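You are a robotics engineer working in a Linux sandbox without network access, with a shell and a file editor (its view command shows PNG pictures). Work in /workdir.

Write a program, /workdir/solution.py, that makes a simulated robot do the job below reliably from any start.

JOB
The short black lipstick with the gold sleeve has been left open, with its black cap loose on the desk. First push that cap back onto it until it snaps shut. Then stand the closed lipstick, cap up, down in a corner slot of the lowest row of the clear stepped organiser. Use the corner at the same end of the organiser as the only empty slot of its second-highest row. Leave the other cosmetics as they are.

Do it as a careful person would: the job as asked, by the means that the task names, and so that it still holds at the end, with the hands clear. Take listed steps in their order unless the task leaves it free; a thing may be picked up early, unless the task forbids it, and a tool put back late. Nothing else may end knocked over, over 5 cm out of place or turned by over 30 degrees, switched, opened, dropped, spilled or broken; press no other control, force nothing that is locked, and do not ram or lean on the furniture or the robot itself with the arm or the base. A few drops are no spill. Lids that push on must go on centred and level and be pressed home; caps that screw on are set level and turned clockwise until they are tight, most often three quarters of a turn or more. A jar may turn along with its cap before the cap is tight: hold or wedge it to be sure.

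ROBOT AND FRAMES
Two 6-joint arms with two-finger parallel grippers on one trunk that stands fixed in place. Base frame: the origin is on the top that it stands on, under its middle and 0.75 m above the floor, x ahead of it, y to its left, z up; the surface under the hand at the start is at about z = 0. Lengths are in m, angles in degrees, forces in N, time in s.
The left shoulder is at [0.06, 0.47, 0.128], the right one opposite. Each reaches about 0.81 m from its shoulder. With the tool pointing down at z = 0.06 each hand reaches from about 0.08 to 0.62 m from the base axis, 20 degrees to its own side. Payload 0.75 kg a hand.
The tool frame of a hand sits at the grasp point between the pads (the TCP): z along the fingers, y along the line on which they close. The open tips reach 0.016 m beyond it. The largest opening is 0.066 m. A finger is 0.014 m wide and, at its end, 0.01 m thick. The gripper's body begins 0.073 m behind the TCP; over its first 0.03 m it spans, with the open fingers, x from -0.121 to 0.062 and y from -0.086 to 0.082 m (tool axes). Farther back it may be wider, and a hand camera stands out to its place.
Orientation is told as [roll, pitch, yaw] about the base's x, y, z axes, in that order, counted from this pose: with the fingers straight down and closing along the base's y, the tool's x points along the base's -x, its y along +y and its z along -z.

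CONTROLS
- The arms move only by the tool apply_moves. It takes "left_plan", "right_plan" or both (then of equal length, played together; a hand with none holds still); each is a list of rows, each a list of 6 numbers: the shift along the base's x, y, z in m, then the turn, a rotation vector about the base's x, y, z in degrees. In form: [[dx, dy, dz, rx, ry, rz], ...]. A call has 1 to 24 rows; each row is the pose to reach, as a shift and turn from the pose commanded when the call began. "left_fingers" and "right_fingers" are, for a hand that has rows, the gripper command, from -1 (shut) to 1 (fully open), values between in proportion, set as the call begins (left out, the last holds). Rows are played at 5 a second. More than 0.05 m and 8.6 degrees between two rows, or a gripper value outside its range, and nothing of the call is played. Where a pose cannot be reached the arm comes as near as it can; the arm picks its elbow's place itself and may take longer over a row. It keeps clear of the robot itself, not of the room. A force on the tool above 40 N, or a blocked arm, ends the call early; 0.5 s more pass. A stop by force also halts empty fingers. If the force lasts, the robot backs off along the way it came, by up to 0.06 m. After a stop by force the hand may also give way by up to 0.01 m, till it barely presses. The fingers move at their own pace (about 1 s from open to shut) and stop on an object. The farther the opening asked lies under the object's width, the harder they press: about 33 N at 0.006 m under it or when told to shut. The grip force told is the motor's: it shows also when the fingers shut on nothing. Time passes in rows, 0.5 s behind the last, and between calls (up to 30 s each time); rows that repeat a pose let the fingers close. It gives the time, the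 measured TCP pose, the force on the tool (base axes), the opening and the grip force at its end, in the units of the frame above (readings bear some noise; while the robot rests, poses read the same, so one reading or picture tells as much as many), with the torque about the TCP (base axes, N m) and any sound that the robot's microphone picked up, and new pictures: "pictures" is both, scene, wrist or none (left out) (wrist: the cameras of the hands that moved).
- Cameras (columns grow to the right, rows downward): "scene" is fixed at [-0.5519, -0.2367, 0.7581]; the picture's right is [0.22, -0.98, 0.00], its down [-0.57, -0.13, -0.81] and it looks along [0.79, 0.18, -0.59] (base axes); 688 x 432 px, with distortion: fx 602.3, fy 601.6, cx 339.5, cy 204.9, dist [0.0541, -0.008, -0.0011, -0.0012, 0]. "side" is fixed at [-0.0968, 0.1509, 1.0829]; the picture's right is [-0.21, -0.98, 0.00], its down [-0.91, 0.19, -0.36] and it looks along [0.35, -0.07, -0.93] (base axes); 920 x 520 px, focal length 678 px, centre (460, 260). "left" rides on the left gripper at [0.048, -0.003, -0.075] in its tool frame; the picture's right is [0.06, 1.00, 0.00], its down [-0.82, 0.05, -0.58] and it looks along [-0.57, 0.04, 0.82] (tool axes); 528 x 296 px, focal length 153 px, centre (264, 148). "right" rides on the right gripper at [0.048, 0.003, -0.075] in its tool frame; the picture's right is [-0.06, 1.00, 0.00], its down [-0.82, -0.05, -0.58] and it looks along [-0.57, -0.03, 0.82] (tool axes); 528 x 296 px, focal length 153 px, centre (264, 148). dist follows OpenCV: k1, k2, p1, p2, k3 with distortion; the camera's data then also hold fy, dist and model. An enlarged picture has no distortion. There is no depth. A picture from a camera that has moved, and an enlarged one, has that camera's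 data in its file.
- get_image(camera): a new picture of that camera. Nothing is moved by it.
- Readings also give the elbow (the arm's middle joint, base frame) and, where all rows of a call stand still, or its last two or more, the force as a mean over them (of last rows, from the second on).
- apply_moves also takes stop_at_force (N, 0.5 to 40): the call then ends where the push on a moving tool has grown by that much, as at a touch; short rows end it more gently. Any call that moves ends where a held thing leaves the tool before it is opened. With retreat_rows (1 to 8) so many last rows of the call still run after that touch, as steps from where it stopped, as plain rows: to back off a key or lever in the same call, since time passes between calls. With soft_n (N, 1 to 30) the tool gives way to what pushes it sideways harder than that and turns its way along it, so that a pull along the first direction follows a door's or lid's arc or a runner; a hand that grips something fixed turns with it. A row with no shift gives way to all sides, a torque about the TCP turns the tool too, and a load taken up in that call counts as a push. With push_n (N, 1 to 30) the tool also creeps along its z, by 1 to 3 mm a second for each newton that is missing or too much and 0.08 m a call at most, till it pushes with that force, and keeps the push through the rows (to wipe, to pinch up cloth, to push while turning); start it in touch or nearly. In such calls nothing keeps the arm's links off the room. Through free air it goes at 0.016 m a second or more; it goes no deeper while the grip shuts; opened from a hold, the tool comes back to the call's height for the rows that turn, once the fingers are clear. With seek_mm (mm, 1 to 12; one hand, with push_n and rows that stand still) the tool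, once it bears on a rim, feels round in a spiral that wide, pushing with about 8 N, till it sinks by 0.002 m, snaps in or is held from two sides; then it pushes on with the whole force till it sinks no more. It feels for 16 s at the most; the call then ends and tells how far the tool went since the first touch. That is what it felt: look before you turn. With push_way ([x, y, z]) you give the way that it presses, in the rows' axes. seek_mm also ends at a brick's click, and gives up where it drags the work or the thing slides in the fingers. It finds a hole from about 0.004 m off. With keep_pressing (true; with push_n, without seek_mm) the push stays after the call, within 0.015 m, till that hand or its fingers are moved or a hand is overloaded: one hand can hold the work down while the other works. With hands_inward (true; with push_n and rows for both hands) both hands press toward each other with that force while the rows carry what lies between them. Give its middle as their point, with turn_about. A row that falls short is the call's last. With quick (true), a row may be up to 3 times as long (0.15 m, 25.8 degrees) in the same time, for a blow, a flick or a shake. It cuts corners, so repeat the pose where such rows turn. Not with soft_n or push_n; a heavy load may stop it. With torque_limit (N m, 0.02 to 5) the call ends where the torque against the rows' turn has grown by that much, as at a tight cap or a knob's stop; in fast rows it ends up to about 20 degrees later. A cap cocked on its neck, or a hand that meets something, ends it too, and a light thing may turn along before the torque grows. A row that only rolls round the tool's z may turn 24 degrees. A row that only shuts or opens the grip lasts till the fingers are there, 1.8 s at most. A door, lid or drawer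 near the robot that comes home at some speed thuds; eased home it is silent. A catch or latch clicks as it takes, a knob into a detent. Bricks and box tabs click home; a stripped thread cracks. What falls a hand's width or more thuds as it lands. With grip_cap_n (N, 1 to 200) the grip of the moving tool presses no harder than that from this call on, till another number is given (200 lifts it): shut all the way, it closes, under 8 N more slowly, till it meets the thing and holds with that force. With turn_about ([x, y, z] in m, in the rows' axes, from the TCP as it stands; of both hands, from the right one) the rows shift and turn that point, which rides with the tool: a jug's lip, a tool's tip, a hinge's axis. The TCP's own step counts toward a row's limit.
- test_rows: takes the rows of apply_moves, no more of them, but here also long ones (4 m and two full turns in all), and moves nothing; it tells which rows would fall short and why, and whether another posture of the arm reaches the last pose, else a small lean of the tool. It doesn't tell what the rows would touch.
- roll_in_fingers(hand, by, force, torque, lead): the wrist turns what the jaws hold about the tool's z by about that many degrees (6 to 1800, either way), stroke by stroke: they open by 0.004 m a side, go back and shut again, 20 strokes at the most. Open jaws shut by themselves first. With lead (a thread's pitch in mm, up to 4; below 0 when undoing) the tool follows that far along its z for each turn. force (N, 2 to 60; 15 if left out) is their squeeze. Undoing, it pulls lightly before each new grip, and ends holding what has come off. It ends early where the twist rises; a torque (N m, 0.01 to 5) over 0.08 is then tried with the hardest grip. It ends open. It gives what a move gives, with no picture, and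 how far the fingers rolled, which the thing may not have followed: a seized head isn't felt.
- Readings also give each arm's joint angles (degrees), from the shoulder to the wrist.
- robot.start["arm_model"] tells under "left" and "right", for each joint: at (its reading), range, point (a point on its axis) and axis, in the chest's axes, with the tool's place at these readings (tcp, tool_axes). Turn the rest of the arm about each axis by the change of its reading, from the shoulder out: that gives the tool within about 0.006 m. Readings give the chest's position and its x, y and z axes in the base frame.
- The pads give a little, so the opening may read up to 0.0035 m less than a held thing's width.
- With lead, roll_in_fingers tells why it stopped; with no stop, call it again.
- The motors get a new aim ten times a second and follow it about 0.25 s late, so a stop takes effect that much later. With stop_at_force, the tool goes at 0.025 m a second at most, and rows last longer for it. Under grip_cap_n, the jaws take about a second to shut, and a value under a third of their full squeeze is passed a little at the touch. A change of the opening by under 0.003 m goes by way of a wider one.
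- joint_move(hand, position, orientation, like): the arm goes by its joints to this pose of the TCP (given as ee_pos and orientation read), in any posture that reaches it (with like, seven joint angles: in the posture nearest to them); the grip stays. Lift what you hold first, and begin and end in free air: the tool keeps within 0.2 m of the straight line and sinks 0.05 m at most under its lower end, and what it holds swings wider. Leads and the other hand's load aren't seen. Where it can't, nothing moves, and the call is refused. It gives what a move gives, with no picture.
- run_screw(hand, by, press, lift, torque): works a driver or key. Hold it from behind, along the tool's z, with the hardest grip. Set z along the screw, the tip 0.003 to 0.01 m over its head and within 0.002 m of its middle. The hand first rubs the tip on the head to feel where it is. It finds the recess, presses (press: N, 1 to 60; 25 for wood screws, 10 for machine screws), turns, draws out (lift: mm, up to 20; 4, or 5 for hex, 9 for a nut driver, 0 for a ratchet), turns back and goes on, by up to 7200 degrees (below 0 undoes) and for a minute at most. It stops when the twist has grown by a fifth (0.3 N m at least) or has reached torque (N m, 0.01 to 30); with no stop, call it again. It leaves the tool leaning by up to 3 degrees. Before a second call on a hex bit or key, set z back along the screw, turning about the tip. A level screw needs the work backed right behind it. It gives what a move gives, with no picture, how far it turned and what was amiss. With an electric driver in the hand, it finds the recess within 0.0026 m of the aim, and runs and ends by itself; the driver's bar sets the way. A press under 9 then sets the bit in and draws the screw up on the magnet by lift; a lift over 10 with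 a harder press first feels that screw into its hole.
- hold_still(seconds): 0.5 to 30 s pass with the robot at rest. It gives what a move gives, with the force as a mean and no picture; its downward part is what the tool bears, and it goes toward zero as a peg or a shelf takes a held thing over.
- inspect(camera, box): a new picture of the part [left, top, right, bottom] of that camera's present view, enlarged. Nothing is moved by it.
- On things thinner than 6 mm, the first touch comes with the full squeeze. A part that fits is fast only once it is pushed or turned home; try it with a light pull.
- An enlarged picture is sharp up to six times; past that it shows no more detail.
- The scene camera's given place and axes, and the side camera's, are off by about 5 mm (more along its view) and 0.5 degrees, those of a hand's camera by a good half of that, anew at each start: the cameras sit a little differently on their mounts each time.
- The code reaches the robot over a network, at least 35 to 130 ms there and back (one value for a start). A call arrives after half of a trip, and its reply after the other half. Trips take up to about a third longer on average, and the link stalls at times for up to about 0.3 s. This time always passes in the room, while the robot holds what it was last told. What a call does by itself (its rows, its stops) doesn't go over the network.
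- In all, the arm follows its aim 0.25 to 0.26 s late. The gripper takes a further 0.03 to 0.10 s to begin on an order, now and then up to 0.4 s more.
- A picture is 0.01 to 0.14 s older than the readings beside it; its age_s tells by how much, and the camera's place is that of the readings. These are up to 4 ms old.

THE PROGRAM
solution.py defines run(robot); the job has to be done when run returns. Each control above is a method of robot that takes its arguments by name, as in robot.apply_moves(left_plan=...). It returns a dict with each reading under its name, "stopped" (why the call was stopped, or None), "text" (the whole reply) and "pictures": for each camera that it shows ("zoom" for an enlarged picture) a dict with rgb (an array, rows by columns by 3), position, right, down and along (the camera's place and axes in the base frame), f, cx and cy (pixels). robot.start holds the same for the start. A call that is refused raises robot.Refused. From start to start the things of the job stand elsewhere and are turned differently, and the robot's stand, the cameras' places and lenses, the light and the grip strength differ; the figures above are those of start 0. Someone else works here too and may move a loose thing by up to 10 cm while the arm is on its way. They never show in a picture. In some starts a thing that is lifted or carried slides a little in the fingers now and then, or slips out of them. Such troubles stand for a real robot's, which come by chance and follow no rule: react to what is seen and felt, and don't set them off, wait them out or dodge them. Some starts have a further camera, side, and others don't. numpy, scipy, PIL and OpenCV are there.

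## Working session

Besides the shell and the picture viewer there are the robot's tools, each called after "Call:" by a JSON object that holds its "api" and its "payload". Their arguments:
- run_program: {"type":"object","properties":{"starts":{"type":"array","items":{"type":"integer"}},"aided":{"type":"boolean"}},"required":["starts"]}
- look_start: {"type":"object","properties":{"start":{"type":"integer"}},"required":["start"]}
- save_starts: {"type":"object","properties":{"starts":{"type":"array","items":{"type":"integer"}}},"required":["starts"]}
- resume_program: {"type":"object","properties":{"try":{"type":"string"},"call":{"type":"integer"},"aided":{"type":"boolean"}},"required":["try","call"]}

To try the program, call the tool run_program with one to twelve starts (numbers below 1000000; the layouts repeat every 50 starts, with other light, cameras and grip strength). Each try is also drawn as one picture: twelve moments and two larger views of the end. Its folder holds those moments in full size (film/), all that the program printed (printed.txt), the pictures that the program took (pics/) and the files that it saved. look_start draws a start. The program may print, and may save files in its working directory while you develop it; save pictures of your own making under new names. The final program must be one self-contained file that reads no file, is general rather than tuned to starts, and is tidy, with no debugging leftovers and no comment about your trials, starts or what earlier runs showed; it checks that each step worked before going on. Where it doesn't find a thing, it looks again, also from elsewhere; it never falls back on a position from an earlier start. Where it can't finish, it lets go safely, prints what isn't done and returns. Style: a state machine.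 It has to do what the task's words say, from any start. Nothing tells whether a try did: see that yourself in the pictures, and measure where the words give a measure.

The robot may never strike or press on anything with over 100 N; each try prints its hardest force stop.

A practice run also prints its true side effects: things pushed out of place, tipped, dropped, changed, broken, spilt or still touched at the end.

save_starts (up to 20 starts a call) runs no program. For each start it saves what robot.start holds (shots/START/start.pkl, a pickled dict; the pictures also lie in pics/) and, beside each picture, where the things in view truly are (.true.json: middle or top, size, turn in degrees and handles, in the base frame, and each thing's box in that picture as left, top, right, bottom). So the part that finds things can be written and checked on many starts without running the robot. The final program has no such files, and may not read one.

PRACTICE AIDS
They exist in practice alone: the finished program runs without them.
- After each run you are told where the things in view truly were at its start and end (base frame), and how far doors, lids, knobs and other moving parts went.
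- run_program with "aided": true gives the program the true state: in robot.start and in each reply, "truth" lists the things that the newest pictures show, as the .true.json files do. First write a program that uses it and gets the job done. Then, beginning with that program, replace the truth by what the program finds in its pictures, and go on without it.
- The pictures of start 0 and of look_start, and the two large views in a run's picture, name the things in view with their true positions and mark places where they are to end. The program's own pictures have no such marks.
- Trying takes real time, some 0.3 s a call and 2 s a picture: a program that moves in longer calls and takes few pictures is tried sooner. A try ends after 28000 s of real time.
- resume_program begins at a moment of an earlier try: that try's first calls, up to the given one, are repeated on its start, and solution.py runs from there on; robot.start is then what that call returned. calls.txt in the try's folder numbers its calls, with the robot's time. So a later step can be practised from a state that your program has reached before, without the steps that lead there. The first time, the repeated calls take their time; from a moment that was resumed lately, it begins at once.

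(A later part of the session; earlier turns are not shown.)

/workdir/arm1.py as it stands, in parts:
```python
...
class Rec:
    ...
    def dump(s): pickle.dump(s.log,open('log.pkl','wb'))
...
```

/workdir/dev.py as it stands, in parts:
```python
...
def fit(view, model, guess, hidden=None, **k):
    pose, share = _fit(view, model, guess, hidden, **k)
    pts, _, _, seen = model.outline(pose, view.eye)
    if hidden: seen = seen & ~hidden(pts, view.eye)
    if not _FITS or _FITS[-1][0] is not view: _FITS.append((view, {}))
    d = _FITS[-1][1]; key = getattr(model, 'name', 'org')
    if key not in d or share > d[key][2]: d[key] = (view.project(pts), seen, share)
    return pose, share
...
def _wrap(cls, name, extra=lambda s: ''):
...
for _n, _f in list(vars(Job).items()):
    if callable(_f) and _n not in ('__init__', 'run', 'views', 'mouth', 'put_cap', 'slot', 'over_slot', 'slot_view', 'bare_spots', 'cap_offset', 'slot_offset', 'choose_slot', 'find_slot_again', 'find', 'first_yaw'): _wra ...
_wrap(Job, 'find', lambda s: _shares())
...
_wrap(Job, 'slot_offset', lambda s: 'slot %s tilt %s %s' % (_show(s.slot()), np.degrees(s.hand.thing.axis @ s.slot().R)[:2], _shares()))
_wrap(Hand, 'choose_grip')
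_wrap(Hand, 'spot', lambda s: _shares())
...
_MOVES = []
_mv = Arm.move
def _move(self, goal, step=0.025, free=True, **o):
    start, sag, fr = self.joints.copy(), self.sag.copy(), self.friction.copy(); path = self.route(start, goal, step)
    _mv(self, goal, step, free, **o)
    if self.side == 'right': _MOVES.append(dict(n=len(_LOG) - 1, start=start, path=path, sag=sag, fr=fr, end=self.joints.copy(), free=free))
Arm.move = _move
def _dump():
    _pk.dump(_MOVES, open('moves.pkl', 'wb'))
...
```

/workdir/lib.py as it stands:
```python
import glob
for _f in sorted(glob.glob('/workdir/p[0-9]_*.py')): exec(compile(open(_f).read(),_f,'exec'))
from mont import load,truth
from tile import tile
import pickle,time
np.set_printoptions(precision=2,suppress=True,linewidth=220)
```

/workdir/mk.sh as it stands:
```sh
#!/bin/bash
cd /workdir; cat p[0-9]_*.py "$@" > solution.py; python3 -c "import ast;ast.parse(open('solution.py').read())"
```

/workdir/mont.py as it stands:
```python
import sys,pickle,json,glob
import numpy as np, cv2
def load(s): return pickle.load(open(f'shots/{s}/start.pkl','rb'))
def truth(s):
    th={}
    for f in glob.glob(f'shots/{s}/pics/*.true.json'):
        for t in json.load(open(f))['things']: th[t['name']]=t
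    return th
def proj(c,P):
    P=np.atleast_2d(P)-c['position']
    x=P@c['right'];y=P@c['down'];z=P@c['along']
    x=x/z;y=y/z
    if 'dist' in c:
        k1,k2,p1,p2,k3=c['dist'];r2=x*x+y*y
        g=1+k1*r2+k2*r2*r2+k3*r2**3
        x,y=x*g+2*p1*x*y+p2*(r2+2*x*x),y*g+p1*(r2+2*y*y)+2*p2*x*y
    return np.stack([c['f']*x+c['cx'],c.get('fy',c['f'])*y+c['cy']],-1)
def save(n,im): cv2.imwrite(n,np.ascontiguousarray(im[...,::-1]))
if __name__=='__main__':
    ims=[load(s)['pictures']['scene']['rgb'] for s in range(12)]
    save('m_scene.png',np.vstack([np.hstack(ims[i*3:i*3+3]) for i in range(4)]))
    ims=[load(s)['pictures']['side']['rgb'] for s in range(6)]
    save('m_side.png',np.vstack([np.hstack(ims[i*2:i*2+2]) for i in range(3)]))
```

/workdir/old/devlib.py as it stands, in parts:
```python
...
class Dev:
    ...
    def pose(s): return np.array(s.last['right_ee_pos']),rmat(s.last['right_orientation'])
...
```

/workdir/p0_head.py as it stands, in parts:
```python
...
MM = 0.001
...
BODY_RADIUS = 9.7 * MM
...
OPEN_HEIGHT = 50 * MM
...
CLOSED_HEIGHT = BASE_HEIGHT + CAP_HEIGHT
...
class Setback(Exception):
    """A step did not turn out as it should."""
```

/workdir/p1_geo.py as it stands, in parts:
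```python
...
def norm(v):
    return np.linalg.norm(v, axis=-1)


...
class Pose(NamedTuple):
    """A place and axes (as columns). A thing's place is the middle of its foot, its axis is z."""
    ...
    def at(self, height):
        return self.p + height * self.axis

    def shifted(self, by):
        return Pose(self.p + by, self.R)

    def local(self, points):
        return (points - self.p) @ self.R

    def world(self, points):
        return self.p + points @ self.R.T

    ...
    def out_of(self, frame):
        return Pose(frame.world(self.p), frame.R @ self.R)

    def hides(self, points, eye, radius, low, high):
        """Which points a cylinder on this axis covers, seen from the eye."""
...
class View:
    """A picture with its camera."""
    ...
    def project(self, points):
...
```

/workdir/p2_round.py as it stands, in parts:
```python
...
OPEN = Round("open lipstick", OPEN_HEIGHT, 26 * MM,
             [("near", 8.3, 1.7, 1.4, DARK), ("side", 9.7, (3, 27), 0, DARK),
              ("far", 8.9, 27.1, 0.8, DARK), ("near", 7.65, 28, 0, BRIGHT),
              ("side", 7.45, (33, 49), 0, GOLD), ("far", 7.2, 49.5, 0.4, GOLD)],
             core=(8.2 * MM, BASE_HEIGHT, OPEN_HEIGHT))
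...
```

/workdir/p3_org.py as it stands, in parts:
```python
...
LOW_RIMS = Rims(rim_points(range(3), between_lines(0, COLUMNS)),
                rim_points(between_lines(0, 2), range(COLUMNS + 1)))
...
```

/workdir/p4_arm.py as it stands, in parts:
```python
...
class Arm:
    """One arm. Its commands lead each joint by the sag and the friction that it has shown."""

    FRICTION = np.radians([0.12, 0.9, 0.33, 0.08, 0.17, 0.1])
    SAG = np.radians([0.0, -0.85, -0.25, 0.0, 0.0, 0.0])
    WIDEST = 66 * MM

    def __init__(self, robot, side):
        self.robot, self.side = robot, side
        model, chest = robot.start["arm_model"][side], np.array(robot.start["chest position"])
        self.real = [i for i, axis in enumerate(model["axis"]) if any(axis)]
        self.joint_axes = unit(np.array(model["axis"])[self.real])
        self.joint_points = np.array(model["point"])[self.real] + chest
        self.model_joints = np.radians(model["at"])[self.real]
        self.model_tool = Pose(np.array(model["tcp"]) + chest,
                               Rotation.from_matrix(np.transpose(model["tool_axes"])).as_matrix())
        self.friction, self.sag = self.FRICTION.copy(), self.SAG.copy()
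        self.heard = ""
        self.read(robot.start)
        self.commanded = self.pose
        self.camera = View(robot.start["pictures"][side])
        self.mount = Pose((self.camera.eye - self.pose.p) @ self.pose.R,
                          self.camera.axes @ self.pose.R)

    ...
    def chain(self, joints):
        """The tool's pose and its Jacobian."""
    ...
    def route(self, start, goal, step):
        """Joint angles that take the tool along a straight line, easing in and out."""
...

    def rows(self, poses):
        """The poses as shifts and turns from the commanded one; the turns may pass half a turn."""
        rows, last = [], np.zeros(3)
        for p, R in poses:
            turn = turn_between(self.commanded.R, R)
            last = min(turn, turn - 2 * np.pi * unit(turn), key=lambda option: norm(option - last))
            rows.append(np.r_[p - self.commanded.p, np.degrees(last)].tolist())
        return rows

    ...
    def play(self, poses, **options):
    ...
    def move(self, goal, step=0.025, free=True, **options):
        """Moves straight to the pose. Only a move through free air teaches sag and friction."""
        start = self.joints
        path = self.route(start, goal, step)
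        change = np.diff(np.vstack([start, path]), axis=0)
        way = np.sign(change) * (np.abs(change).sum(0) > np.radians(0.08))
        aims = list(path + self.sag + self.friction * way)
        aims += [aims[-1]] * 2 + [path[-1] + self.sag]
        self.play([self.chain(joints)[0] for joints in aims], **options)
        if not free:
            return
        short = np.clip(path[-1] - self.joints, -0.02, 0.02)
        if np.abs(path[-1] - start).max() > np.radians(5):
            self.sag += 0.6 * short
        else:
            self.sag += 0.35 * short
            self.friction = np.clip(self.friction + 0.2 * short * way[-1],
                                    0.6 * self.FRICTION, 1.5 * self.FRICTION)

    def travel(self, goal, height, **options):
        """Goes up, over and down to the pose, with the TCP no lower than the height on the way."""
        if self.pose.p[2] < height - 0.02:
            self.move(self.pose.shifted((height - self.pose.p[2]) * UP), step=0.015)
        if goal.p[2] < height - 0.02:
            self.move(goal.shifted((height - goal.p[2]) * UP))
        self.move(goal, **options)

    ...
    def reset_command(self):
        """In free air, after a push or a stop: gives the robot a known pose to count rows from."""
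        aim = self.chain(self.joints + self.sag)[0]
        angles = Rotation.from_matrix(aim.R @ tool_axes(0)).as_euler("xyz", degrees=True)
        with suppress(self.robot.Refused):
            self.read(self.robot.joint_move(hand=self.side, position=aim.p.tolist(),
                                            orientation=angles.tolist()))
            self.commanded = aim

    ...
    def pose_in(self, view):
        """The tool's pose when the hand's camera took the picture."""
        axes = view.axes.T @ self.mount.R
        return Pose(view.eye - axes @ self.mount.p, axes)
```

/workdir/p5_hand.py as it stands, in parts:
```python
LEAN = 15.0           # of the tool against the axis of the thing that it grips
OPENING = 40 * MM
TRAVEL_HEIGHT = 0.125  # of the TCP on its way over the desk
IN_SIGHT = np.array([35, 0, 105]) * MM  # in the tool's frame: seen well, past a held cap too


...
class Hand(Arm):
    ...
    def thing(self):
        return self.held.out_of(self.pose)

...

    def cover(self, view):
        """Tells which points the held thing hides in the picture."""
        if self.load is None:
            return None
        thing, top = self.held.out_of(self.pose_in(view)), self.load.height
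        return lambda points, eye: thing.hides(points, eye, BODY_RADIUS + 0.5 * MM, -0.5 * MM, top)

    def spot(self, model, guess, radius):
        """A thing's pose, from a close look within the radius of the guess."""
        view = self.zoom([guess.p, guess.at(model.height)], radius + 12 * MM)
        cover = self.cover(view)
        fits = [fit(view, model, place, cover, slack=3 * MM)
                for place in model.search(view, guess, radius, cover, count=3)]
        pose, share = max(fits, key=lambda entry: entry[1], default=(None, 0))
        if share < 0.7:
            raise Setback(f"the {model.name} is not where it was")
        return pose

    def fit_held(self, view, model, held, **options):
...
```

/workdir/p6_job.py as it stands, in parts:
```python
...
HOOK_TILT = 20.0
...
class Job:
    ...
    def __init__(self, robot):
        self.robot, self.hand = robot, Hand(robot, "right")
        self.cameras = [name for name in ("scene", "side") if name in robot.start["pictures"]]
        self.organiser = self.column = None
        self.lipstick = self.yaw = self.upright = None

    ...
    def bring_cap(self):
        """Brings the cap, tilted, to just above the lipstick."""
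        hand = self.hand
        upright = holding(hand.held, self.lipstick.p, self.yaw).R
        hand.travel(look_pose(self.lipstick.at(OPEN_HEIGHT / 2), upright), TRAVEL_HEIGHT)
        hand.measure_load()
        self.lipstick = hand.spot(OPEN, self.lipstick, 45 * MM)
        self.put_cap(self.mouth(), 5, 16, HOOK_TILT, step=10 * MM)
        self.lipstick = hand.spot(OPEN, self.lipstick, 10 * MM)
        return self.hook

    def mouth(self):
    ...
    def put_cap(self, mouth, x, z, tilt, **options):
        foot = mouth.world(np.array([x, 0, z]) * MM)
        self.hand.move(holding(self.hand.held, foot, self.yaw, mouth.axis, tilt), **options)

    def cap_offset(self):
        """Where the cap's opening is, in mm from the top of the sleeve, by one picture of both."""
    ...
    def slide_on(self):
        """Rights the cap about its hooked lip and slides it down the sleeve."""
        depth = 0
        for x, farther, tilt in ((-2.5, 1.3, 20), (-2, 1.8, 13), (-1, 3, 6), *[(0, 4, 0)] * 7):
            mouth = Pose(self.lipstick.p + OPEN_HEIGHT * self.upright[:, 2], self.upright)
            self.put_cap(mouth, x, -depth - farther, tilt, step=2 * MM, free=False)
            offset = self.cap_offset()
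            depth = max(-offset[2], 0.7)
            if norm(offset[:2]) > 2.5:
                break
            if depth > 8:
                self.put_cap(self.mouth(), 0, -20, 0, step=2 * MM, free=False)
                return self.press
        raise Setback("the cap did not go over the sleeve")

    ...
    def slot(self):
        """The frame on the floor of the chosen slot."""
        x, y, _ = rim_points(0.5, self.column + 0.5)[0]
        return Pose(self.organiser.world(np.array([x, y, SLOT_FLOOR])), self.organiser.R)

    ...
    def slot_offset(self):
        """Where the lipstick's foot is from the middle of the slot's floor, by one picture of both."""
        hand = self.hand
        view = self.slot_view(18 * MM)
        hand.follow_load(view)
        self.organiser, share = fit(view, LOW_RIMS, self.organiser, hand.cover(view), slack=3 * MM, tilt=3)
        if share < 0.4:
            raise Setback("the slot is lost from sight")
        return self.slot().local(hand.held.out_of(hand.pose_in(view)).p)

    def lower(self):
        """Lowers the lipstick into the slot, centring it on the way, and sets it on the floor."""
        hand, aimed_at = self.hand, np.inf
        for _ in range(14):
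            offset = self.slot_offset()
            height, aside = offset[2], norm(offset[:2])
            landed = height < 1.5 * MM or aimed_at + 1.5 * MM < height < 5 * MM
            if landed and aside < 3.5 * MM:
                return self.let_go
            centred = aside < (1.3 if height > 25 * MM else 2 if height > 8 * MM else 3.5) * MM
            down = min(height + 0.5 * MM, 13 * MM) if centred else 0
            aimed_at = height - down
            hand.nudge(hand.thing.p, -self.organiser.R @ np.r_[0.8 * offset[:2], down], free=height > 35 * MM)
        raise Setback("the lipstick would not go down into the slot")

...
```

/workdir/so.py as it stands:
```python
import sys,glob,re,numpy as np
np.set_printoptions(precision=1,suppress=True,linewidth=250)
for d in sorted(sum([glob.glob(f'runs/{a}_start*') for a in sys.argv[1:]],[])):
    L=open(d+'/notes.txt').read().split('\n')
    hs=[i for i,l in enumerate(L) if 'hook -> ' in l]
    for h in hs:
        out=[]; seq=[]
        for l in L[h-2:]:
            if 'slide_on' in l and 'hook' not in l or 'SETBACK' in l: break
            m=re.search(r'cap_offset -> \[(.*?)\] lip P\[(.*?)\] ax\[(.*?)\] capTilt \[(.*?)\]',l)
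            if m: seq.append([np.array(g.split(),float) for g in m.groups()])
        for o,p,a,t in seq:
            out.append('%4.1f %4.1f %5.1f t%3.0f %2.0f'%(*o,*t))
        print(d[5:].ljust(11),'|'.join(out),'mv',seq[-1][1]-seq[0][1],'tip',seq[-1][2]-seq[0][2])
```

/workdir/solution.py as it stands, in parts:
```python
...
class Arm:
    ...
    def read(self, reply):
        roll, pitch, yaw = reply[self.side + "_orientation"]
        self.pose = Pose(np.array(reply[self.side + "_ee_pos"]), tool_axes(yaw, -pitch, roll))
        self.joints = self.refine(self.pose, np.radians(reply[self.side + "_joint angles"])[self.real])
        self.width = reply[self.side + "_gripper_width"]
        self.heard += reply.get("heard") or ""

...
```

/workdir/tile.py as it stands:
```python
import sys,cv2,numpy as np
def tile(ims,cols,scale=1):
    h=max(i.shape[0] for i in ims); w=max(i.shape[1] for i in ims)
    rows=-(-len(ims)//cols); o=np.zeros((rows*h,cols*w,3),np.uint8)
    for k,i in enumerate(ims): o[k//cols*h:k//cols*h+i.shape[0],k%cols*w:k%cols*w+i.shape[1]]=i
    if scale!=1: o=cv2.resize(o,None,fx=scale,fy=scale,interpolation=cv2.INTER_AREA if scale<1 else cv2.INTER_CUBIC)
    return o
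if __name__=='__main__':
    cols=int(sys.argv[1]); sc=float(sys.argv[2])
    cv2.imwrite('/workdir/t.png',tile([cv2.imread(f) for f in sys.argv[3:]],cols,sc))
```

```bash
cd /workdir; cat > fr2.py <<'E'
from lib import *
import types
d=load(0); arm=Arm(types.SimpleNamespace(start=d),'right')
runs=[]
for k,f in enumerate(sorted(glob.glob('runs/02[1-9]_start*/moves.pkl'))):
    R=[]
    for m in pickle.load(open(f,'rb')):
        if not m['free']: continue
        ch=np.diff(np.vstack([m['start'],m['path']]),axis=0); way=(np.sign(ch)*(np.abs(ch).sum(0)>np.radians(.08)))[-1]
        dd=np.degrees(m['path'][-1]-m['start']); need=np.degrees(m['sag']+m['fr']*way+m['path'][-1]-m['end'])
        tool,J=arm.chain(m['end']); ts=[(J[:3]+np.cross(J[3:].T,tool.at(-h)-tool.p).T)[2] for h in (0,.1,.15,.2)]
        el=arm.chain(m['end']*[1,1,0,0,0,0])
        R.append((dd,way,need,np.array(ts),np.degrees(m['sag']+m['fr']*way),np.degrees(m['end'])))
    runs.append([np.array([r[i] for r in R]) for i in range(6)])
pickle.dump(runs,open('fr.pkl','wb'))
E
python3 fr2.py; cat > fr3.py <<'E'
import pickle,numpy as np
np.set_printoptions(precision=2,suppress=True,linewidth=220)
runs=pickle.load(open('fr.pkl','rb'))
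D,W,N,T,A,Q=(np.concatenate([r[i] for r in runs]) for i in range(6)); K=np.concatenate([[k]*len(r[0]) for k,r in enumerate(runs)])
for j in range(6):
    ok=(np.abs(D[:,j])>.3)&(W[:,j]==np.sign(D[:,j])); small=np.abs(D).max(1)<5
    print('joint',j,ok.sum(),'present rms all %.2f small %.2f'%((N-A)[ok,j].std(),(N-A)[ok&small,j].std()),'by way',[np.round([(N-A)[ok&(W[:,j]==w),j].mean(),(N-A)[ok&(W[:,j]==w),j].std()],2) for w in (-1,1)])
    for h in range(4) if j in (1,2,4) else [2]:
        t=T[ok,h,j]; w=W[ok,j]; n=N[ok,j]; k=K[ok]
        X=np.c_[t*0+1,w,t,np.abs(t)*w]
        c=np.linalg.lstsq(X,n,rcond=None)[0]; r=n-X@c
        per=np.array([np.linalg.lstsq(np.c_[t*0+1,w][k==i],r[k==i],rcond=None)[0] for i in np.unique(k)])
        r2=r-(per[np.searchsorted(np.unique(k),k)]*np.c_[t*0+1,w]).sum(1)
        print('   ',h,c,'rms %.3f'%r.std(),'small %.3f'%r[small[ok]].std(),'per-start sd',per.std(0),'rest %.3f'%r2.std(),'t',np.array([t.min(),t.max()]))
E
python3 fr3.py
```

```text
joint 0 532 present rms all 0.12 small 0.10 by way [array([-0.03,  0.13]), array([0.02, 0.11])]
    2 [-0.    0.15  0.    0.  ] rms 0.105 small 0.093 per-start sd [0.03 0.04] rest 0.096 t [0. 0.]
joint 1 758 present rms all 0.31 small 0.17 by way [array([0.21, 0.39]), array([-0.06,  0.2 ])]
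    0 [0.04 0.25 2.85 1.85] rms 0.155 small 0.147 per-start sd [0.04 0.07] rest 0.135 t [-0.52 -0.12]
    1 [0.13 0.22 3.12 1.95] rms 0.152 small 0.143 per-start sd [0.04 0.07] rest 0.133 t [-0.51 -0.14]
    2 [0.17 0.22 3.24 1.99] rms 0.152 small 0.142 per-start sd [0.04 0.07] rest 0.132 t [-0.5  -0.15]
    3 [0.21 0.21 3.36 2.03] rms 0.153 small 0.142 per-start sd [0.04 0.07] rest 0.133 t [-0.49 -0.16]
joint 2 684 present rms all 0.21 small 0.17 by way [array([-0.11,  0.18]), array([0.08, 0.2 ])]
    0 [-0.22  0.45  0.5  -0.05] rms 0.158 small 0.144 per-start sd [0.04 0.04] rest 0.148 t [-0.33 -0.15]
    1 [-0.15  0.45  0.74 -0.04] rms 0.158 small 0.144 per-start sd [0.04 0.04] rest 0.148 t [-0.31 -0.18]
    2 [-0.1   0.44  0.9  -0.02] rms 0.158 small 0.144 per-start sd [0.04 0.04] rest 0.148 t [-0.31 -0.2 ]
    3 [-0.06  0.43  1.06  0.03] rms 0.158 small 0.145 per-start sd [0.04 0.05] rest 0.148 t [-0.3  -0.21]
joint 3 634 present rms all 0.15 small 0.12 by way [array([-0.07,  0.13]), array([0.07, 0.12])]
    2 [ 0.04  0.08 11.75  1.68] rms 0.102 small 0.104 per-start sd [0.04 0.03] rest 0.092 t [-0.03  0.01]
joint 4 545 present rms all 0.18 small 0.16 by way [array([-0.02,  0.18]), array([0.04, 0.16])]
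    0 [-0.01  0.21  1.32 -0.15] rms 0.145 small 0.142 per-start sd [0.04 0.05] rest 0.133 t [-0.05  0.11]
    1 [-0.01  0.21  2.64 -0.3 ] rms 0.145 small 0.142 per-start sd [0.04 0.05] rest 0.133 t [-0.02  0.06]
    2 [-0.01  0.21  5.3  -0.61] rms 0.145 small 0.142 per-start sd [0.04 0.05] rest 0.133 t [-0.01  0.03]
    3 [   0.01    0.21 -569.35  -51.81] rms 0.146 small 0.141 per-start sd [0.04 0.05] rest 0.134 t [-0.  0.]
joint 5 653 present rms all 0.19 small 0.16 by way [array([-0.04,  0.2 ]), array([0.01, 0.18])]
    2 [   -0.02     0.18 -4233.13 -6855.58] rms 0.160 small 0.128 per-start sd [0.05 0.04] rest 0.150 t [-0.  0.]
```

```bash
cd /workdir; cat > fr4.py <<'E'
import pickle,numpy as np
np.set_printoptions(precision=3,suppress=True,linewidth=220)
runs=pickle.load(open('fr.pkl','rb'))
D,W,N,T,A,Q=(np.concatenate([r[i] for r in runs]) for i in range(6)); K=np.concatenate([[k]*len(r[0]) for k,r in enumerate(runs)])
t=T[:,0]; S=[];F=[];G=[]
ok=(np.abs(D)>.15)&(W==np.sign(D))
for j in range(6):
    o=ok[:,j]; X=np.c_[t[o,j]*(j in(1,2,3,4)),W[o,j],np.abs(t[o,j])*W[o,j]*(j==1)]
    c=np.linalg.lstsq(X,N[o,j],rcond=None)[0]; S.append(c[0]);F.append(c[1]);G.append(c[2])
S,F,G=map(np.array,(S,F,G)); print(S,F,G)
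R=N-(S*t+(F+G*np.abs(t))*W); small=np.abs(D).max(1)<5
def rms(E,m): return np.array([E[ok[:,j]&m,j].std() for j in range(6)])
print('none',rms(R,small|True),rms(R,small))
for gs,gf in ((.1,.1),(.2,.1),(.2,.2),(.3,.2),(.3,0),(0,.2),(.4,.3)):
    E=R*0
    for i in range(len(R)):
        if i==0 or K[i]!=K[i-1]: s=np.zeros(6); f=np.zeros(6)
        E[i]=R[i]-s-f*W[i]; e=np.clip(E[i],-.5,.5)*ok[i]; s=s+gs*e; f=f+gf*e*W[i]
    print(gs,gf,rms(E,small|True),rms(E,small))
# dependence on size of the step
for j in range(6):
    print(j,[('%.2f'%(R[:,j]*W[:,j])[ok[:,j]&(np.abs(D[:,j])>a)&(np.abs(D[:,j])<=b)].mean(),'%.2f'%(R[:,j]*W[:,j])[ok[:,j]&(np.abs(D[:,j])>a)&(np.abs(D[:,j])<=b)].std()) for a,b in ((.15,.4),(.4,1),(1,3),(3,10),(10,400))])
E
python3 fr4.py
```

```text
[0.    2.738 1.274 2.357 1.241 0.   ] [0.153 0.265 0.425 0.105 0.208 0.141] [0.    1.811 0.    0.    0.    0.   ]
none [0.104 0.155 0.159 0.104 0.145 0.162] [0.092 0.146 0.143 0.101 0.141 0.128]
0.1 0.1 [0.107 0.151 0.163 0.105 0.15  0.169] [0.091 0.144 0.142 0.098 0.144 0.137]
0.2 0.1 [0.109 0.153 0.166 0.107 0.154 0.173] [0.092 0.146 0.143 0.098 0.149 0.142]
0.2 0.2 [0.111 0.156 0.17  0.11  0.158 0.178] [0.094 0.149 0.148 0.101 0.155 0.146]
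0.3 0.2 [0.114 0.159 0.174 0.113 0.163 0.183] [0.096 0.153 0.151 0.104 0.161 0.152]
0.3 0 [0.111 0.161 0.169 0.108 0.158 0.173] [0.094 0.149 0.146 0.1   0.148 0.142]
0 0.2 [0.107 0.152 0.163 0.108 0.15  0.171] [0.094 0.146 0.145 0.103 0.147 0.135]
0.4 0.3 [0.12  0.169 0.184 0.12  0.174 0.196] [0.104 0.163 0.163 0.112 0.175 0.164]
0 [('-0.00', '0.10'), ('-0.02', '0.08'), ('-0.02', '0.09'), ('0.00', '0.09'), ('0.01', '0.12')]
1 [('0.06', '0.14'), ('0.00', '0.15'), ('0.01', '0.14'), ('-0.02', '0.16'), ('0.00', '0.16')]
2 [('0.01', '0.14'), ('0.01', '0.16'), ('-0.03', '0.15'), ('0.00', '0.17'), ('0.01', '0.16')]
3 [('-0.06', '0.09'), ('-0.02', '0.09'), ('0.01', '0.10'), ('-0.01', '0.11'), ('0.03', '0.11')]
4 [('-0.03', '0.12'), ('-0.05', '0.13'), ('-0.03', '0.14'), ('-0.01', '0.15'), ('0.03', '0.14')]
5 [('-0.05', '0.14'), ('-0.02', '0.14'), ('-0.03', '0.16'), ('-0.00', '0.15'), ('0.02', '0.17')]
```

```bash
cd /workdir; for d in runs/02[45]_start*; do echo ${d:5} $(grep -E "slot_offset" $d/notes.txt | head -14 | sed -E 's/.*slot_offset -> \[([^]]*)\].*/\1 |/' | tr '\n' ' '); done
cat > replay.py <<'E'
"""Replays a logged try offline with its own program and records the inputs of some Job methods."""
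import sys,os,pickle,glob,tempfile
class End(BaseException): pass
class Mock:
    class Refused(Exception): pass
    def __init__(s,L): s.L=L; s.i=0; s.start=L[0][2]
    def __getattr__(s,n):
        def f(**k):
            if s.i+1>=len(s.L): raise End
            if s.L[s.i+1][0]!=n: raise s.Refused('mismatch')
            s.i+=1; return s.L[s.i][2]
        return f
out=[]
for d in sorted(sum([glob.glob(f'/workdir/runs/{a}_start*') for a in sys.argv[1:]],[])):
    L=pickle.load(open(d+'/log.pkl','rb')); src=open(d+'/solution.py').read().split('import pickle as _pk')[0]
    G={}; exec(src,G); r=Mock(L); f=G['Job'].slot_offset
    def g(self):
        before=tuple(self.organiser); i=r.i+1; o=f(self); h=self.hand
        out.append(dict(d=d[14:],i=i,pic=L[i][2]['pictures']['zoom'],before=before,after=tuple(self.organiser),held=tuple(h.held),mount=tuple(h.mount),offset=o,column=self.column)); return o
    G['Job'].slot_offset=g
    try: G['run'](r)
    except End: pass
    print(d,r.i,len(L),len(out),flush=True)
pickle.dump(out,open('/workdir/slotviews.pkl','wb'))
E
time python3 replay.py 024 025 | grep runs
```

```text
024_start17 -0.4 -1. 42.8 | -1.5 -2.9 29. | 1. -0.3 28.6 | 0.9 -0.5 16.4 | 0.9 -0.6 1. |
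024_start26 -1.4 -1.8 40.8 | -1.1 -1.6 41.2 | -0.7 -1.3 41.1 | 0.1 -0.4 41.9 | 0.7 0.2 27.2 | 0.1 -0.5 15.1 | -0.8 -0.5 1.9 | -0.4 1. 1.1 |
024_start27 0.6 -1.7 41.2 | 0.3 -1.1 40.1 | -0.4 -0.4 27. | -0.1 -0.8 15.8 | 0.2 -1. 4.2 | -0.1 -1.6 1.9 |
024_start28 -1.4 -0.2 39.8 | -1.2 -0.2 39.7 | -1. -0.5 25.5 | -2.1 0. 13.6 | -1. 0.2 12.4 | 0.3 0.7 2.4 |
024_start29
024_start30 -1.6 -1.1 41.7 | -1.2 -0.7 39.4 | 0.1 0.3 38.8 | -0.5 -0.5 24.5 | -0.1 -1.2 10.7 | 0.9 -0.9 0.3 |
024_start31 -2.4 -0.9 41.1 | -1.5 -1.3 41.1 | -1.3 -0.5 40.2 | 0.2 -0.3 39. | -1.5 -0.5 26.2 | 0.1 -0.6 25.3 | -0.2 -0.3 11.9 | -0.3 -0.5 4. |
024_start32 -0.1 -1.9 40.3 | -1.1 -0.2 39.2 | 0.5 -0.2 26.5 | 0.5 0.1 16.4 | 0.3 1.8 0.8 |
024_start33 1.1 -1.6 40.3 | 0.6 -0.5 40.1 | 1.7 -0.5 27.1 | 0.8 0.5 25.5 | 0.2 -0.1 17. | 0.3 -0.2 3.6 | 0.2 0.3 2.3 |
024_start34 -1.1 -0.4 40.8 | -1.1 -1.7 27.7 | -0.5 -0.9 27.6 | -2. -1.7 14.1 | -1.3 -0.6 14.4 | 0.7 0.5 0.4 |
024_start36 -3.5 -0.8 41.2 | -1. -0.8 40.2 | -1.4 -0.6 26.1 | -0.8 -0.5 26.2 | -1.9 -0.8 14.6 | -1. -0.6 14.7 | -0.8 -0.8 3.1 | 0.7 0.3 2.5 |
024_start37 -0.3 -0.5 41.9 | -0.8 -2. 29.1 | -1. -1.4 28.9 | -0.7 -1.7 29.2 | 0.5 -0.9 28.2 | -0.9 -1.2 17.5 | -0.7 -1.7 4.9 | 0.2 -0.4 2.4 |
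025_start13 0.1 -2.2 40.8 | -0.2 -0.9 40.1 | 0.9 -0.6 26.8 | -1.1 -1.3 15.7 | -0.5 -1.6 2.7 | 0.8 -0. 2. |
025_start29 1. -2.9 39.9 | -0.7 -0.9 38.4 | -0.5 -1.2 27.6 | 0.4 -0.2 29. | 0. -1.2 17.7 | 0.6 -1.2 5. | 1.7 1.2 0.5 |
025_start31 -2.8 -1.8 42.8 | -1.7 -3.6 41.1 | -0.7 -2. 40. | -0.5 -0.2 39.2 | -1.1 -0.7 25.2 | -0.7 -0.6 25. | -1.3 -0.9 12.9 | 1.1 0.9 0.9 |
025_start39 0.7 -1.1 44.6 | -0.5 -1.8 31.3 | -0.3 -1.3 30.1 | 0. -0.7 28.5 | -0.8 -1. 15.2 | 1. -0.2 1.5 |
025_start57 -0. -3.5 41.6 | 0.8 -0.3 40.8 | 0.8 -0.9 27.7 | -0.1 -0.7 14.4 | -0.3 -0.7 2.4 | 0.8 0.9 2.3 |
025_start62 1.4 -2.5 40.9 | -0.2 -1.7 40.9 | -1.1 -1.6 40.8 | -0.7 -0.9 40.8 | 0.7 -0.1 27.2 | 1.1 -1.1 14.2 | 1.2 -0.8 1.8 | 1.2 0.7 1.3 |
025_start74 2.1 -0.8 39.6 | 0.4 -0.6 38.2 | -0.4 -0.3 25.3 | 0.2 0.2 17.5 | 0. 1.6 17.3 | 0.2 2.8 16.4 | -0.2 0.2 16.8 | -0.8 1.5 15.1 | -3.3 2.5 14.5 | -3.3 1.9 14.7 | -2.9 1.1 13.4 | -2.8 0.8 13.3 | -2.9 1.2 13.5 | -2.7 1.1 13.6 |
025_start79 1.4 -2.9 43.4 | 0. -0.5 44.2 | -0.6 -1.6 31.9 | 0.3 0.1 31.7 | 0.1 -1.1 19.4 | -0.3 -1.8 6.4 | 0.5 0.3 1.7 |
/workdir/runs/024_start17 79 80 5
/workdir/runs/024_start26 87 88 13
/workdir/runs/024_start27 74 75 19
/workdir/runs/024_start28 73 74 25
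/workdir/runs/024_start29 336 337 25
/workdir/runs/024_start30 81 82 31
/workdir/runs/024_start31 86 87 39
/workdir/runs/024_start32 80 81 44
/workdir/runs/024_start33 80 81 51
/workdir/runs/024_start34 80 81 57
/workdir/runs/024_start36 78 79 65
/workdir/runs/024_start37 81 82 73
/workdir/runs/025_start13 80 81 79
/workdir/runs/025_start29 89 90 86
/workdir/runs/025_start31 84 85 94
/workdir/runs/025_start39 86 87 100
/workdir/runs/025_start57 219 220 106
/workdir/runs/025_start62 87 88 114
/workdir/runs/025_start74 404 405 149
/workdir/runs/025_start79 84 85 156
real	8m51.355s
user	8m36.871s
sys	0m40.916s
```

```bash
cd /workdir; cat > o9.py <<'E'
from lib import *
V=pickle.load(open('slotviews.pkl','rb'))
def cover_for(view,v,fing=True):
    m=Pose(*v['mount']); axes=view.axes.T@m.R; tool=Pose(view.eye-axes@m.p,axes); thing=Pose(*v['held']).out_of(tool)
    def hid(points,eye):
        h=thing.hides(points,eye,BODY_RADIUS+.5*MM,-.5*MM,CLOSED_HEIGHT)
        if not fing: return h
        e,p=tool.local(eye),tool.local(points)
        c=e+(p-e)*((e[0]-7*MM)/np.maximum(e[0]-p[:,0],1e-6))[:,None]
        return h|(c[:,2]<24*MM-0.75*np.abs(c[:,1]-3*MM*0))
    return hid,tool
ims=[]
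for v in [V[k] for k in (0,4,20,24,116,118,140,155)]:
    view=View(v['pic']); hid,tool=cover_for(view,v)
    im=np.ascontiguousarray((255*(view.rgb[...,::-1]/255)**.7).astype(np.uint8))
    ys,zs=np.meshgrid(np.arange(-60,61,10),np.arange(-30,21,10)); P=np.c_[ys.ravel()*0+7,ys.ravel(),zs.ravel()]*MM
    for a,q in zip(view.project(tool.world(P)),P): cv2.circle(im,(int(a[0]),int(a[1])),2,(0,0,255) if q[1]==0 or q[2]==0 else (0,255,255),-1)
    pts=Pose(*v['after']).world(LOW_RIMS.points)
    for a,h in zip(view.project(pts),hid(pts,view.eye)): cv2.circle(im,(int(a[0]),int(a[1])),1,(255,0,255) if h else (0,255,0),-1)
    ims.append(im)
cv2.imwrite('t.png',tile(ims,3))
E
python3 o9.py
```

```text
(no output)
```

View /workdir/t.png

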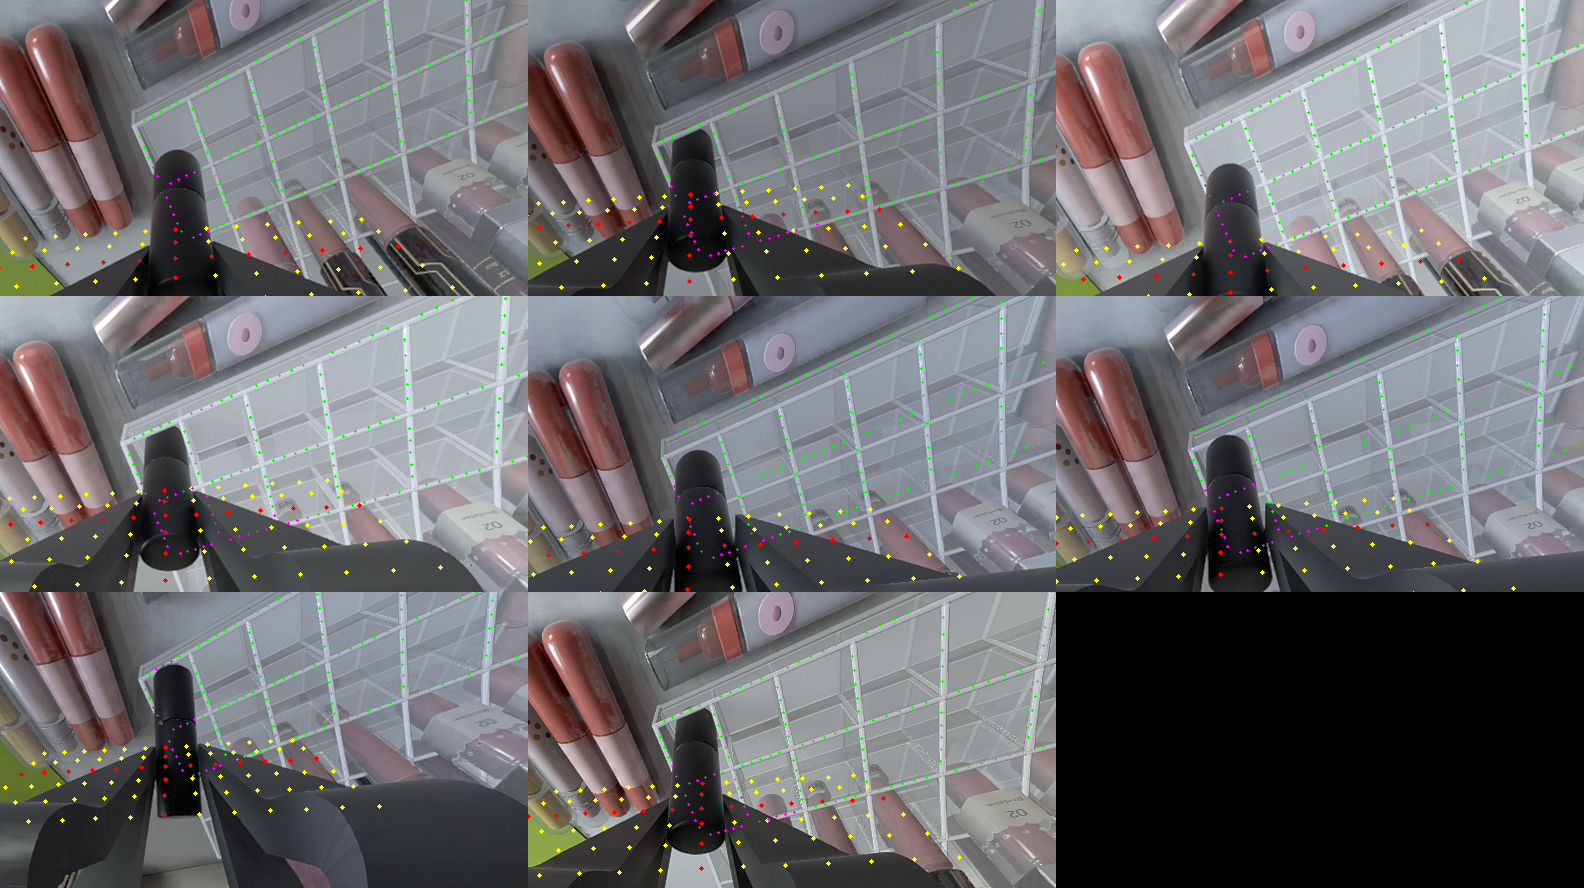

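```bash
cd /workdir; cat > o10.py <<'E'
exec(open('o9.py').read().split('ims=[]')[0])
t0=time.time(); last=None
for v in V:
    view=View(v['pic']); hid,tool=cover_for(view,v); b=Pose(*v['before']); a=Pose(*v['after'])
    res=[fit(view,LOW_RIMS,b.shifted(b.R@s*MM),hid,slack=3*MM,tilt=3) for s in np.array([(0,0,0),(5,0,0),(-5,0,0),(0,5,0),(0,-5,0)])]
    c=np.array([12.7,-64.6,3])*MM
    k=np.argmax([r[1] for r in res]); best=res[k][0]
    wrong=[s for p,s in res if norm(p.world(c)-best.world(c))>2*MM]
    if v['d']!=last: print(); print(v['d'],end=' '); last=v['d']
    print('z%.0f %.2f/%.2f d%.1f j%.0f|'%(v['offset'][2]*1000,res[k][1],max(wrong,default=0),norm(best.world(c)-a.world(c))*1000,norm(best.world(c)-b.world(c))*1000),end=' ')
print(time.time()-t0)
E
python3 o10.py
```

```text
024_start17 z43 0.94/0.56 d0.0 j1| z29 0.92/0.57 d0.1 j1| z29 0.92/0.60 d0.1 j0| z16 0.87/0.59 d0.1 j1| z1 0.88/0.62 d1.5 j1| 
024_start26 z41 0.89/0.58 d0.0 j2| z41 0.93/0.58 d0.0 j0| z41 0.93/0.58 d0.0 j1| z42 0.93/0.59 d0.0 j0| z27 0.92/0.62 d0.0 j1| z15 0.87/0.62 d0.1 j1| z2 0.89/0.64 d0.3 j1| z1 0.89/0.62 d0.8 j1| 
024_start27 z41 0.95/0.62 d0.0 j2| z40 0.93/0.62 d0.0 j0| z27 0.88/0.64 d0.0 j0| z16 0.88/0.61 d0.1 j0| z4 0.88/0.62 d0.1 j0| z2 0.89/0.58 d0.3 j0| 
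024_start28 z40 0.94/0.56 d0.0 j2| z40 0.90/0.57 d0.0 j0| z25 0.93/0.59 d0.0 j1| z14 0.88/0.58 d0.0 j1| z12 0.86/0.61 d0.1 j1| z2 0.88/0.61 d0.8 j1| 
024_start30 z42 0.93/0.58 d0.1 j1| z39 0.92/0.57 d0.0 j0| z39 0.94/0.56 d0.0 j0| z24 0.86/0.55 d0.1 j1| z11 0.84/0.58 d0.2 j1| z0 0.89/0.60 d0.4 j0| 
024_start31 z41 0.93/0.62 d0.0 j2| z41 0.92/0.61 d0.0 j0| z40 0.93/0.62 d0.0 j0| z39 0.93/0.60 d0.0 j0| z26 0.87/0.60 d0.0 j1| z25 0.91/0.57 d0.0 j0| z12 0.87/0.57 d0.1 j1| z4 0.85/0.55 d0.0 j3| 
024_start32 z40 0.93/0.58 d0.0 j1| z39 0.92/0.58 d0.0 j0| z26 0.91/0.60 d0.0 j1| z16 0.88/0.67 d0.0 j1| z1 0.86/0.63 d0.2 j2| 
024_start33 z40 0.92/0.58 d0.0 j2| z40 0.93/0.58 d0.0 j1| z27 0.92/0.56 d0.0 j1| z26 0.91/0.61 d0.0 j0| z17 0.86/0.79 d0.0 j1| z4 0.86/0.60 d0.1 j1| z2 0.88/0.63 d0.0 j0| 
024_start34 z41 0.86/0.62 d0.0 j1| z28 0.86/0.61 d0.0 j1| z28 0.85/0.62 d0.0 j1| z14 0.87/0.55 d0.0 j1| z14 0.85/0.55 d0.0 j0| z0 0.83/0.58 d0.0 j3| 
024_start36 z41 0.93/0.61 d0.1 j1| z40 0.94/0.62 d0.0 j1| z26 0.89/0.64 d0.1 j1| z26 0.92/0.63 d0.1 j0| z15 0.87/0.61 d0.0 j1| z15 0.88/0.61 d0.2 j0| z3 0.92/0.62 d0.4 j2| z3 0.89/0.63 d0.4 j0| 
024_start37 z42 0.92/0.61 d0.0 j1| z29 0.92/0.59 d0.0 j1| z29 0.91/0.62 d0.0 j0| z29 0.91/0.60 d0.0 j0| z28 0.92/0.62 d0.0 j1| z17 0.87/0.60 d0.0 j1| z5 0.89/0.54 d0.3 j1| z2 0.88/0.62 d0.1 j1| 
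025_start13 z41 0.94/0.56 d0.0 j2| z40 0.93/0.62 d0.0 j0| z27 0.92/0.60 d0.0 j1| z16 0.87/0.63 d0.0 j1| z3 0.88/0.65 d0.0 j1| z2 0.86/0.64 d0.1 j0| 
025_start29 z40 0.90/0.61 d0.0 j3| z38 0.90/0.60 d0.0 j1| z28 0.86/0.62 d0.0 j1| z29 0.87/0.60 d0.0 j0| z18 0.85/0.65 d0.0 j1| z5 0.88/0.62 d0.1 j1| z1 0.88/0.64 d0.0 j2| 
025_start31 z43 0.92/0.60 d0.0 j2| z41 0.93/0.59 d0.0 j0| z40 0.92/0.57 d0.0 j0| z39 0.91/0.59 d0.0 j0| z25 0.91/0.60 d0.0 j1| z25 0.92/0.59 d0.0 j0| z13 0.87/0.62 d0.2 j2| z1 0.83/0.64 d0.0 j3| 
025_start39 z45 0.92/0.56 d0.0 j2| z31 0.94/0.60 d0.0 j1| z30 0.93/0.61 d0.0 j0| z29 0.92/0.58 d0.0 j0| z15 0.88/0.62 d0.2 j1| z1 0.81/0.60 d0.0 j1| 
025_start57 z42 0.94/0.58 d0.1 j2| z41 0.93/0.60 d0.1 j1| z28 0.86/0.61 d0.1 j1| z14 0.88/0.62 d0.0 j1| z2 0.91/0.63 d1.1 j2| z2 0.89/0.62 d0.6 j0| 
025_start62 z41 0.96/0.58 d0.0 j4| z41 0.96/0.57 d0.0 j0| z41 0.94/0.58 d0.0 j0| z41 0.96/0.57 d0.0 j0| z27 0.94/0.62 d0.0 j1| z14 0.87/0.64 d0.0 j1| z2 0.90/0.61 d0.8 j1| z1 0.86/0.62 d1.3 j2| 
025_start74 z40 0.94/0.62 d5.5 j3| z38 0.92/0.61 d5.8 j6| z25 0.89/0.56 d6.2 j7| z17 0.87/0.56 d6.7 j7| z17 0.91/0.57 d6.8 j7| z16 0.88/0.60 d5.9 j6| z17 0.90/0.58 d5.7 j6| z15 0.87/0.61 d5.5 j5| z15 0.88/0.54 d3.7 j3| z15 0.84/0.54 d3.5 j5| z13 0.90/0.51 d4.4 j6| z13 0.92/0.53 d4.0 j6| z14 0.92/0.55 d4.1 j5| z14 0.91/0.53 d4.1 j4| z41 0.87/0.62 d5.9 j3| z40 0.91/0.60 d6.0 j6| z26 0.87/0.58 d6.8 j7| z26 0.88/0.57 d6.8 j7| z17 0.90/0.59 d7.0 j8| z17 0.90/0.57 d7.0 j8| z15 0.87/0.64 d0.0 j3| z15 0.92/0.62 d0.0 j3| z15 0.91/0.63 d0.0 j1| z15 0.92/0.56 d0.0 j3| z15 0.92/0.57 d0.0 j1| z15 0.96/0.55 d0.0 j3| z14 0.95/0.51 d0.0 j3| z14 0.92/0.53 d0.0 j3| z40 0.90/0.57 d0.0 j3| z39 0.93/0.55 d0.0 j1| z38 0.93/0.53 d0.0 j0| z38 0.93/0.58 d0.0 j1| z26 0.90/0.54 d0.0 j1| z14 0.85/0.55 d0.0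 j1| z1 0.85/0.58 d0.0 j2| 
025_start79 z43 0.92/0.57 d0.0 j3| z44 0.94/0.58 d0.0 j1| z32 0.89/0.63 d0.1 j1| z32 0.88/0.62 d0.1 j0| z19 0.88/0.66 d0.1 j1| z6 0.90/0.66 d0.1 j1| z2 0.88/0.62 d0.4 j1| 20.04917001724243
```

```bash
cd /workdir; python3 - <<'E'
import re
def sub(f,a,b):
    s=open(f).read(); assert s.count(a)==1,(f,a,s.count(a)); open(f,'w').write(s.replace(a,b))
f='p4_arm.py'
sub(f,'''    """One arm. Its commands lead each joint by the sag and the friction that it has shown."""

    FRICTION = np.radians([0.12, 0.9, 0.33, 0.08, 0.17, 0.1])
    SAG = np.radians([0.0, -0.85, -0.25, 0.0, 0.0, 0.0])
''','''    """One arm. Its commands lead each joint by that joint's sag and friction."""

    FRICTION = np.radians([0.15, 0.26, 0.42, 0.1, 0.2, 0.14])
    LOAD_FRICTION = np.radians([0, 1.8, 0, 0, 0, 0])  # per metre of the tool's lever
    SAG = np.radians([0, 2.75, 1.27, 2.35, 1.25, 0])  # likewise
''')
sub(f,'''        self.friction, self.sag = self.FRICTION.copy(), self.SAG.copy()
''','''        self.extra_sag, self.extra_friction = np.zeros((2, 6))
''')
sub(f,'''    def rows(self, poses):''','''    def aim(self, joints, way=0):
        """The pose to command so that the joints, each going its way, get there."""
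        lever = self.chain(joints)[1][2]
        friction = self.FRICTION + self.LOAD_FRICTION * np.abs(lever) + self.extra_friction
        return self.chain(joints + self.SAG * lever + self.extra_sag + friction * way)[0]

    def rows(self, poses):''')
s=open(f).read(); a=s.index('        """Moves straight to the pose. Only'); b=s.index('    def travel(')
s=s[:a]+'''        """Moves straight to the pose. Short moves through free air trim the leads for that place."""
        start = self.joints
        path = self.route(start, goal, step)
        change = np.diff(np.vstack([start, path]), axis=0)
        ways = np.sign(change) * (np.abs(change).sum(0) > np.radians(0.08))
        aims = [self.aim(joints, way) for joints, way in zip(path, ways)]
        self.play([*aims, aims[-1], aims[-1], self.aim(path[-1])], **options)
        if np.abs(path[-1] - start).max() > np.radians(5):
            self.extra_sag, self.extra_friction = np.zeros((2, 6))
        elif free:
            short = np.clip(path[-1] - self.joints, -0.01, 0.01)
            self.extra_sag += 0.25 * short
            self.extra_friction += 0.25 * short * ways[-1]

'''+s[b:]
open(f,'w').write(s)
sub(f,"aim = self.chain(self.joints + self.sag)[0]","aim = self.aim(self.joints)")

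f='p5_hand.py'
s=open(f).read(); a=s.index('    def cover(self, view):'); b=s.index('    def spot(')
s=s[:a]+'''    def cover(self, view):
        """Tells which points the fingers and the held thing hide in the picture."""
        tool, half = self.pose_in(view), self.width / 2
        thing = self.load and self.held.out_of(tool)

        def hidden(points, eye):
            start, way = tool.local(eye), (points - eye) @ tool.R
            share = (start[0] - FINGER_WIDTH / 2) / np.maximum(-way[..., 0], 1e-6)
            aside = np.abs(start[1] + share * way[..., 1]) - half
            depth = start[2] + share * way[..., 2]
            covered = (share < 1) & (aside > 0) & (depth < FINGERTIP - 0.75 * aside)
            if thing:
                covered |= thing.hides(points, eye, BODY_RADIUS + 0.5 * MM, -0.5 * MM, self.load.height)
            return covered

        return hidden

'''+s[b:]
s=s.replace("OPENING = 40 * MM\n","OPENING = 40 * MM\nFINGER_WIDTH = 14 * MM\nFINGERTIP = 17.5 * MM  # beyond the TCP\n")
open(f,'w').write(s)

f='p6_job.py'
sub(f,"self.lipstick = self.yaw = self.upright = None","self.lipstick = self.yaw = self.upright = self.drift = None")
sub(f,'''        """Brings the cap, tilted, to just above the lipstick."""''','''        """Brings the cap over the lipstick and tilts it; notes how that shifts what the arm reads."""''')
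sub(f,'''        self.put_cap(self.mouth(), 5, 16, HOOK_TILT, step=10 * MM)
        self.lipstick = hand.spot(OPEN, self.lipstick, 10 * MM)
        return self.hook
''','''        for x, tilt in ((0, 0), (4, HOOK_TILT)):
            before = self.lipstick
            self.put_cap(self.mouth(), x, 16, tilt, step=10 * MM)
            self.lipstick = hand.spot(OPEN, self.lipstick, 12 * MM)
        self.drift = (self.lipstick.p - before.p) / HOOK_TILT
        return self.hook
''')
s=open(f).read(); a=s.index('        depth = 0\n'); b=s.index('        raise Setback("the cap did not go over')
s=s[:a]+'''        depth, last_tilt = 0, HOOK_TILT
        for x, farther, tilt in ((-2.5, 1.3, 20), (-2, 1.5, 13), (-1, 2.2, 6), *[(0, 4, 0)] * 5):
            foot = self.lipstick.p + (tilt - last_tilt) * self.drift
            mouth = Pose(foot + OPEN_HEIGHT * self.upright[:, 2], self.upright)
            self.put_cap(mouth, x, -depth - farther, tilt, step=2 * MM, free=False)
            offset = self.cap_offset()
            if norm(offset[:2]) > 2.5 or offset[0] < -1.2 or last_tilt == 0 and offset[2] > -0.5:
                break
            depth, last_tilt = max(-offset[2], 0.7), tilt
            if depth > 8:
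                self.put_cap(self.mouth(), 0, -20, 0, step=2 * MM, free=False)
                return self.press
'''+s[b:]
a=s.index('        self.organiser, share = fit(view, LOW_RIMS'); b=s.index('        return self.slot().local(hand.held.out_of')
s=s[:a]+'''        shifts = 5 * MM * np.array([[0, 0, 0], [1, 0, 0], [-1, 0, 0], [0, 1, 0], [0, -1, 0]])
        fits = [fit(view, LOW_RIMS, Pose(place, self.organiser.R), hand.cover(view), slack=3 * MM, tilt=3)
                for place in self.organiser.world(shifts)]
        organiser, share = max(fits, key=lambda entry: entry[1])
        if share < 0.7:
            raise Setback("the slot is lost from sight")
        self.organiser = organiser
'''+s[b:]
s=s.replace('''            landed = height <''','''            if height > max(aimed_at + 7 * MM, 8 * MM):
                break
            landed = height <''')
open(f,'w').write(s)

f='dev.py'
s=open(f).read(); a=s.index('def _move('); b=s.index('Arm.move = _move')
s=s[:a]+'''def _move(self, goal, step=0.025, free=True, **o):
    start = self.joints.copy(); path = self.route(start, goal, step); lever = self.chain(path[-1])[1][2]
    sag, fr = self.SAG * lever + self.extra_sag, self.FRICTION + self.LOAD_FRICTION * np.abs(lever) + self.extra_friction
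    _mv(self, goal, step, free, **o)
    if self.side == 'right': _MOVES.append(dict(n=len(_LOG) - 1, start=start, path=path, sag=sag, fr=fr, end=self.joints.copy(), free=free))
'''+s[b:]
s=s.replace("_wrap(Hand, 'choose_grip')","_wrap(Job, 'bring_cap', lambda s: 'drift %s' % (-s.drift * 20000))\n_wrap(Hand, 'choose_grip')").replace("'first_yaw')","'first_yaw', 'bring_cap')")
open(f,'w').write(s)
E
./mk.sh dev.py; python3 -c "import solution"; sed -i 's/out.append(\x27%4.1f %4.1f %5.1f t%3.0f %2.0f\x27%(\*o,\*t))/out.append("%4.1f %4.1f %5.1f t%3.0f %2.0f"%(*o,*t))/' so.py; python3 - <<'E'
s=open('/workdir/so.py').read()
s=s.replace("'tip',seq[-1][2]-seq[0][2])","'tip',seq[-1][2]-seq[0][2],[l[l.index('drift'):] for l in L[:h] if 'drift' in l][-1:])")
open('/workdir/so.py','w').write(s)
E
```

```text
(no output)
```

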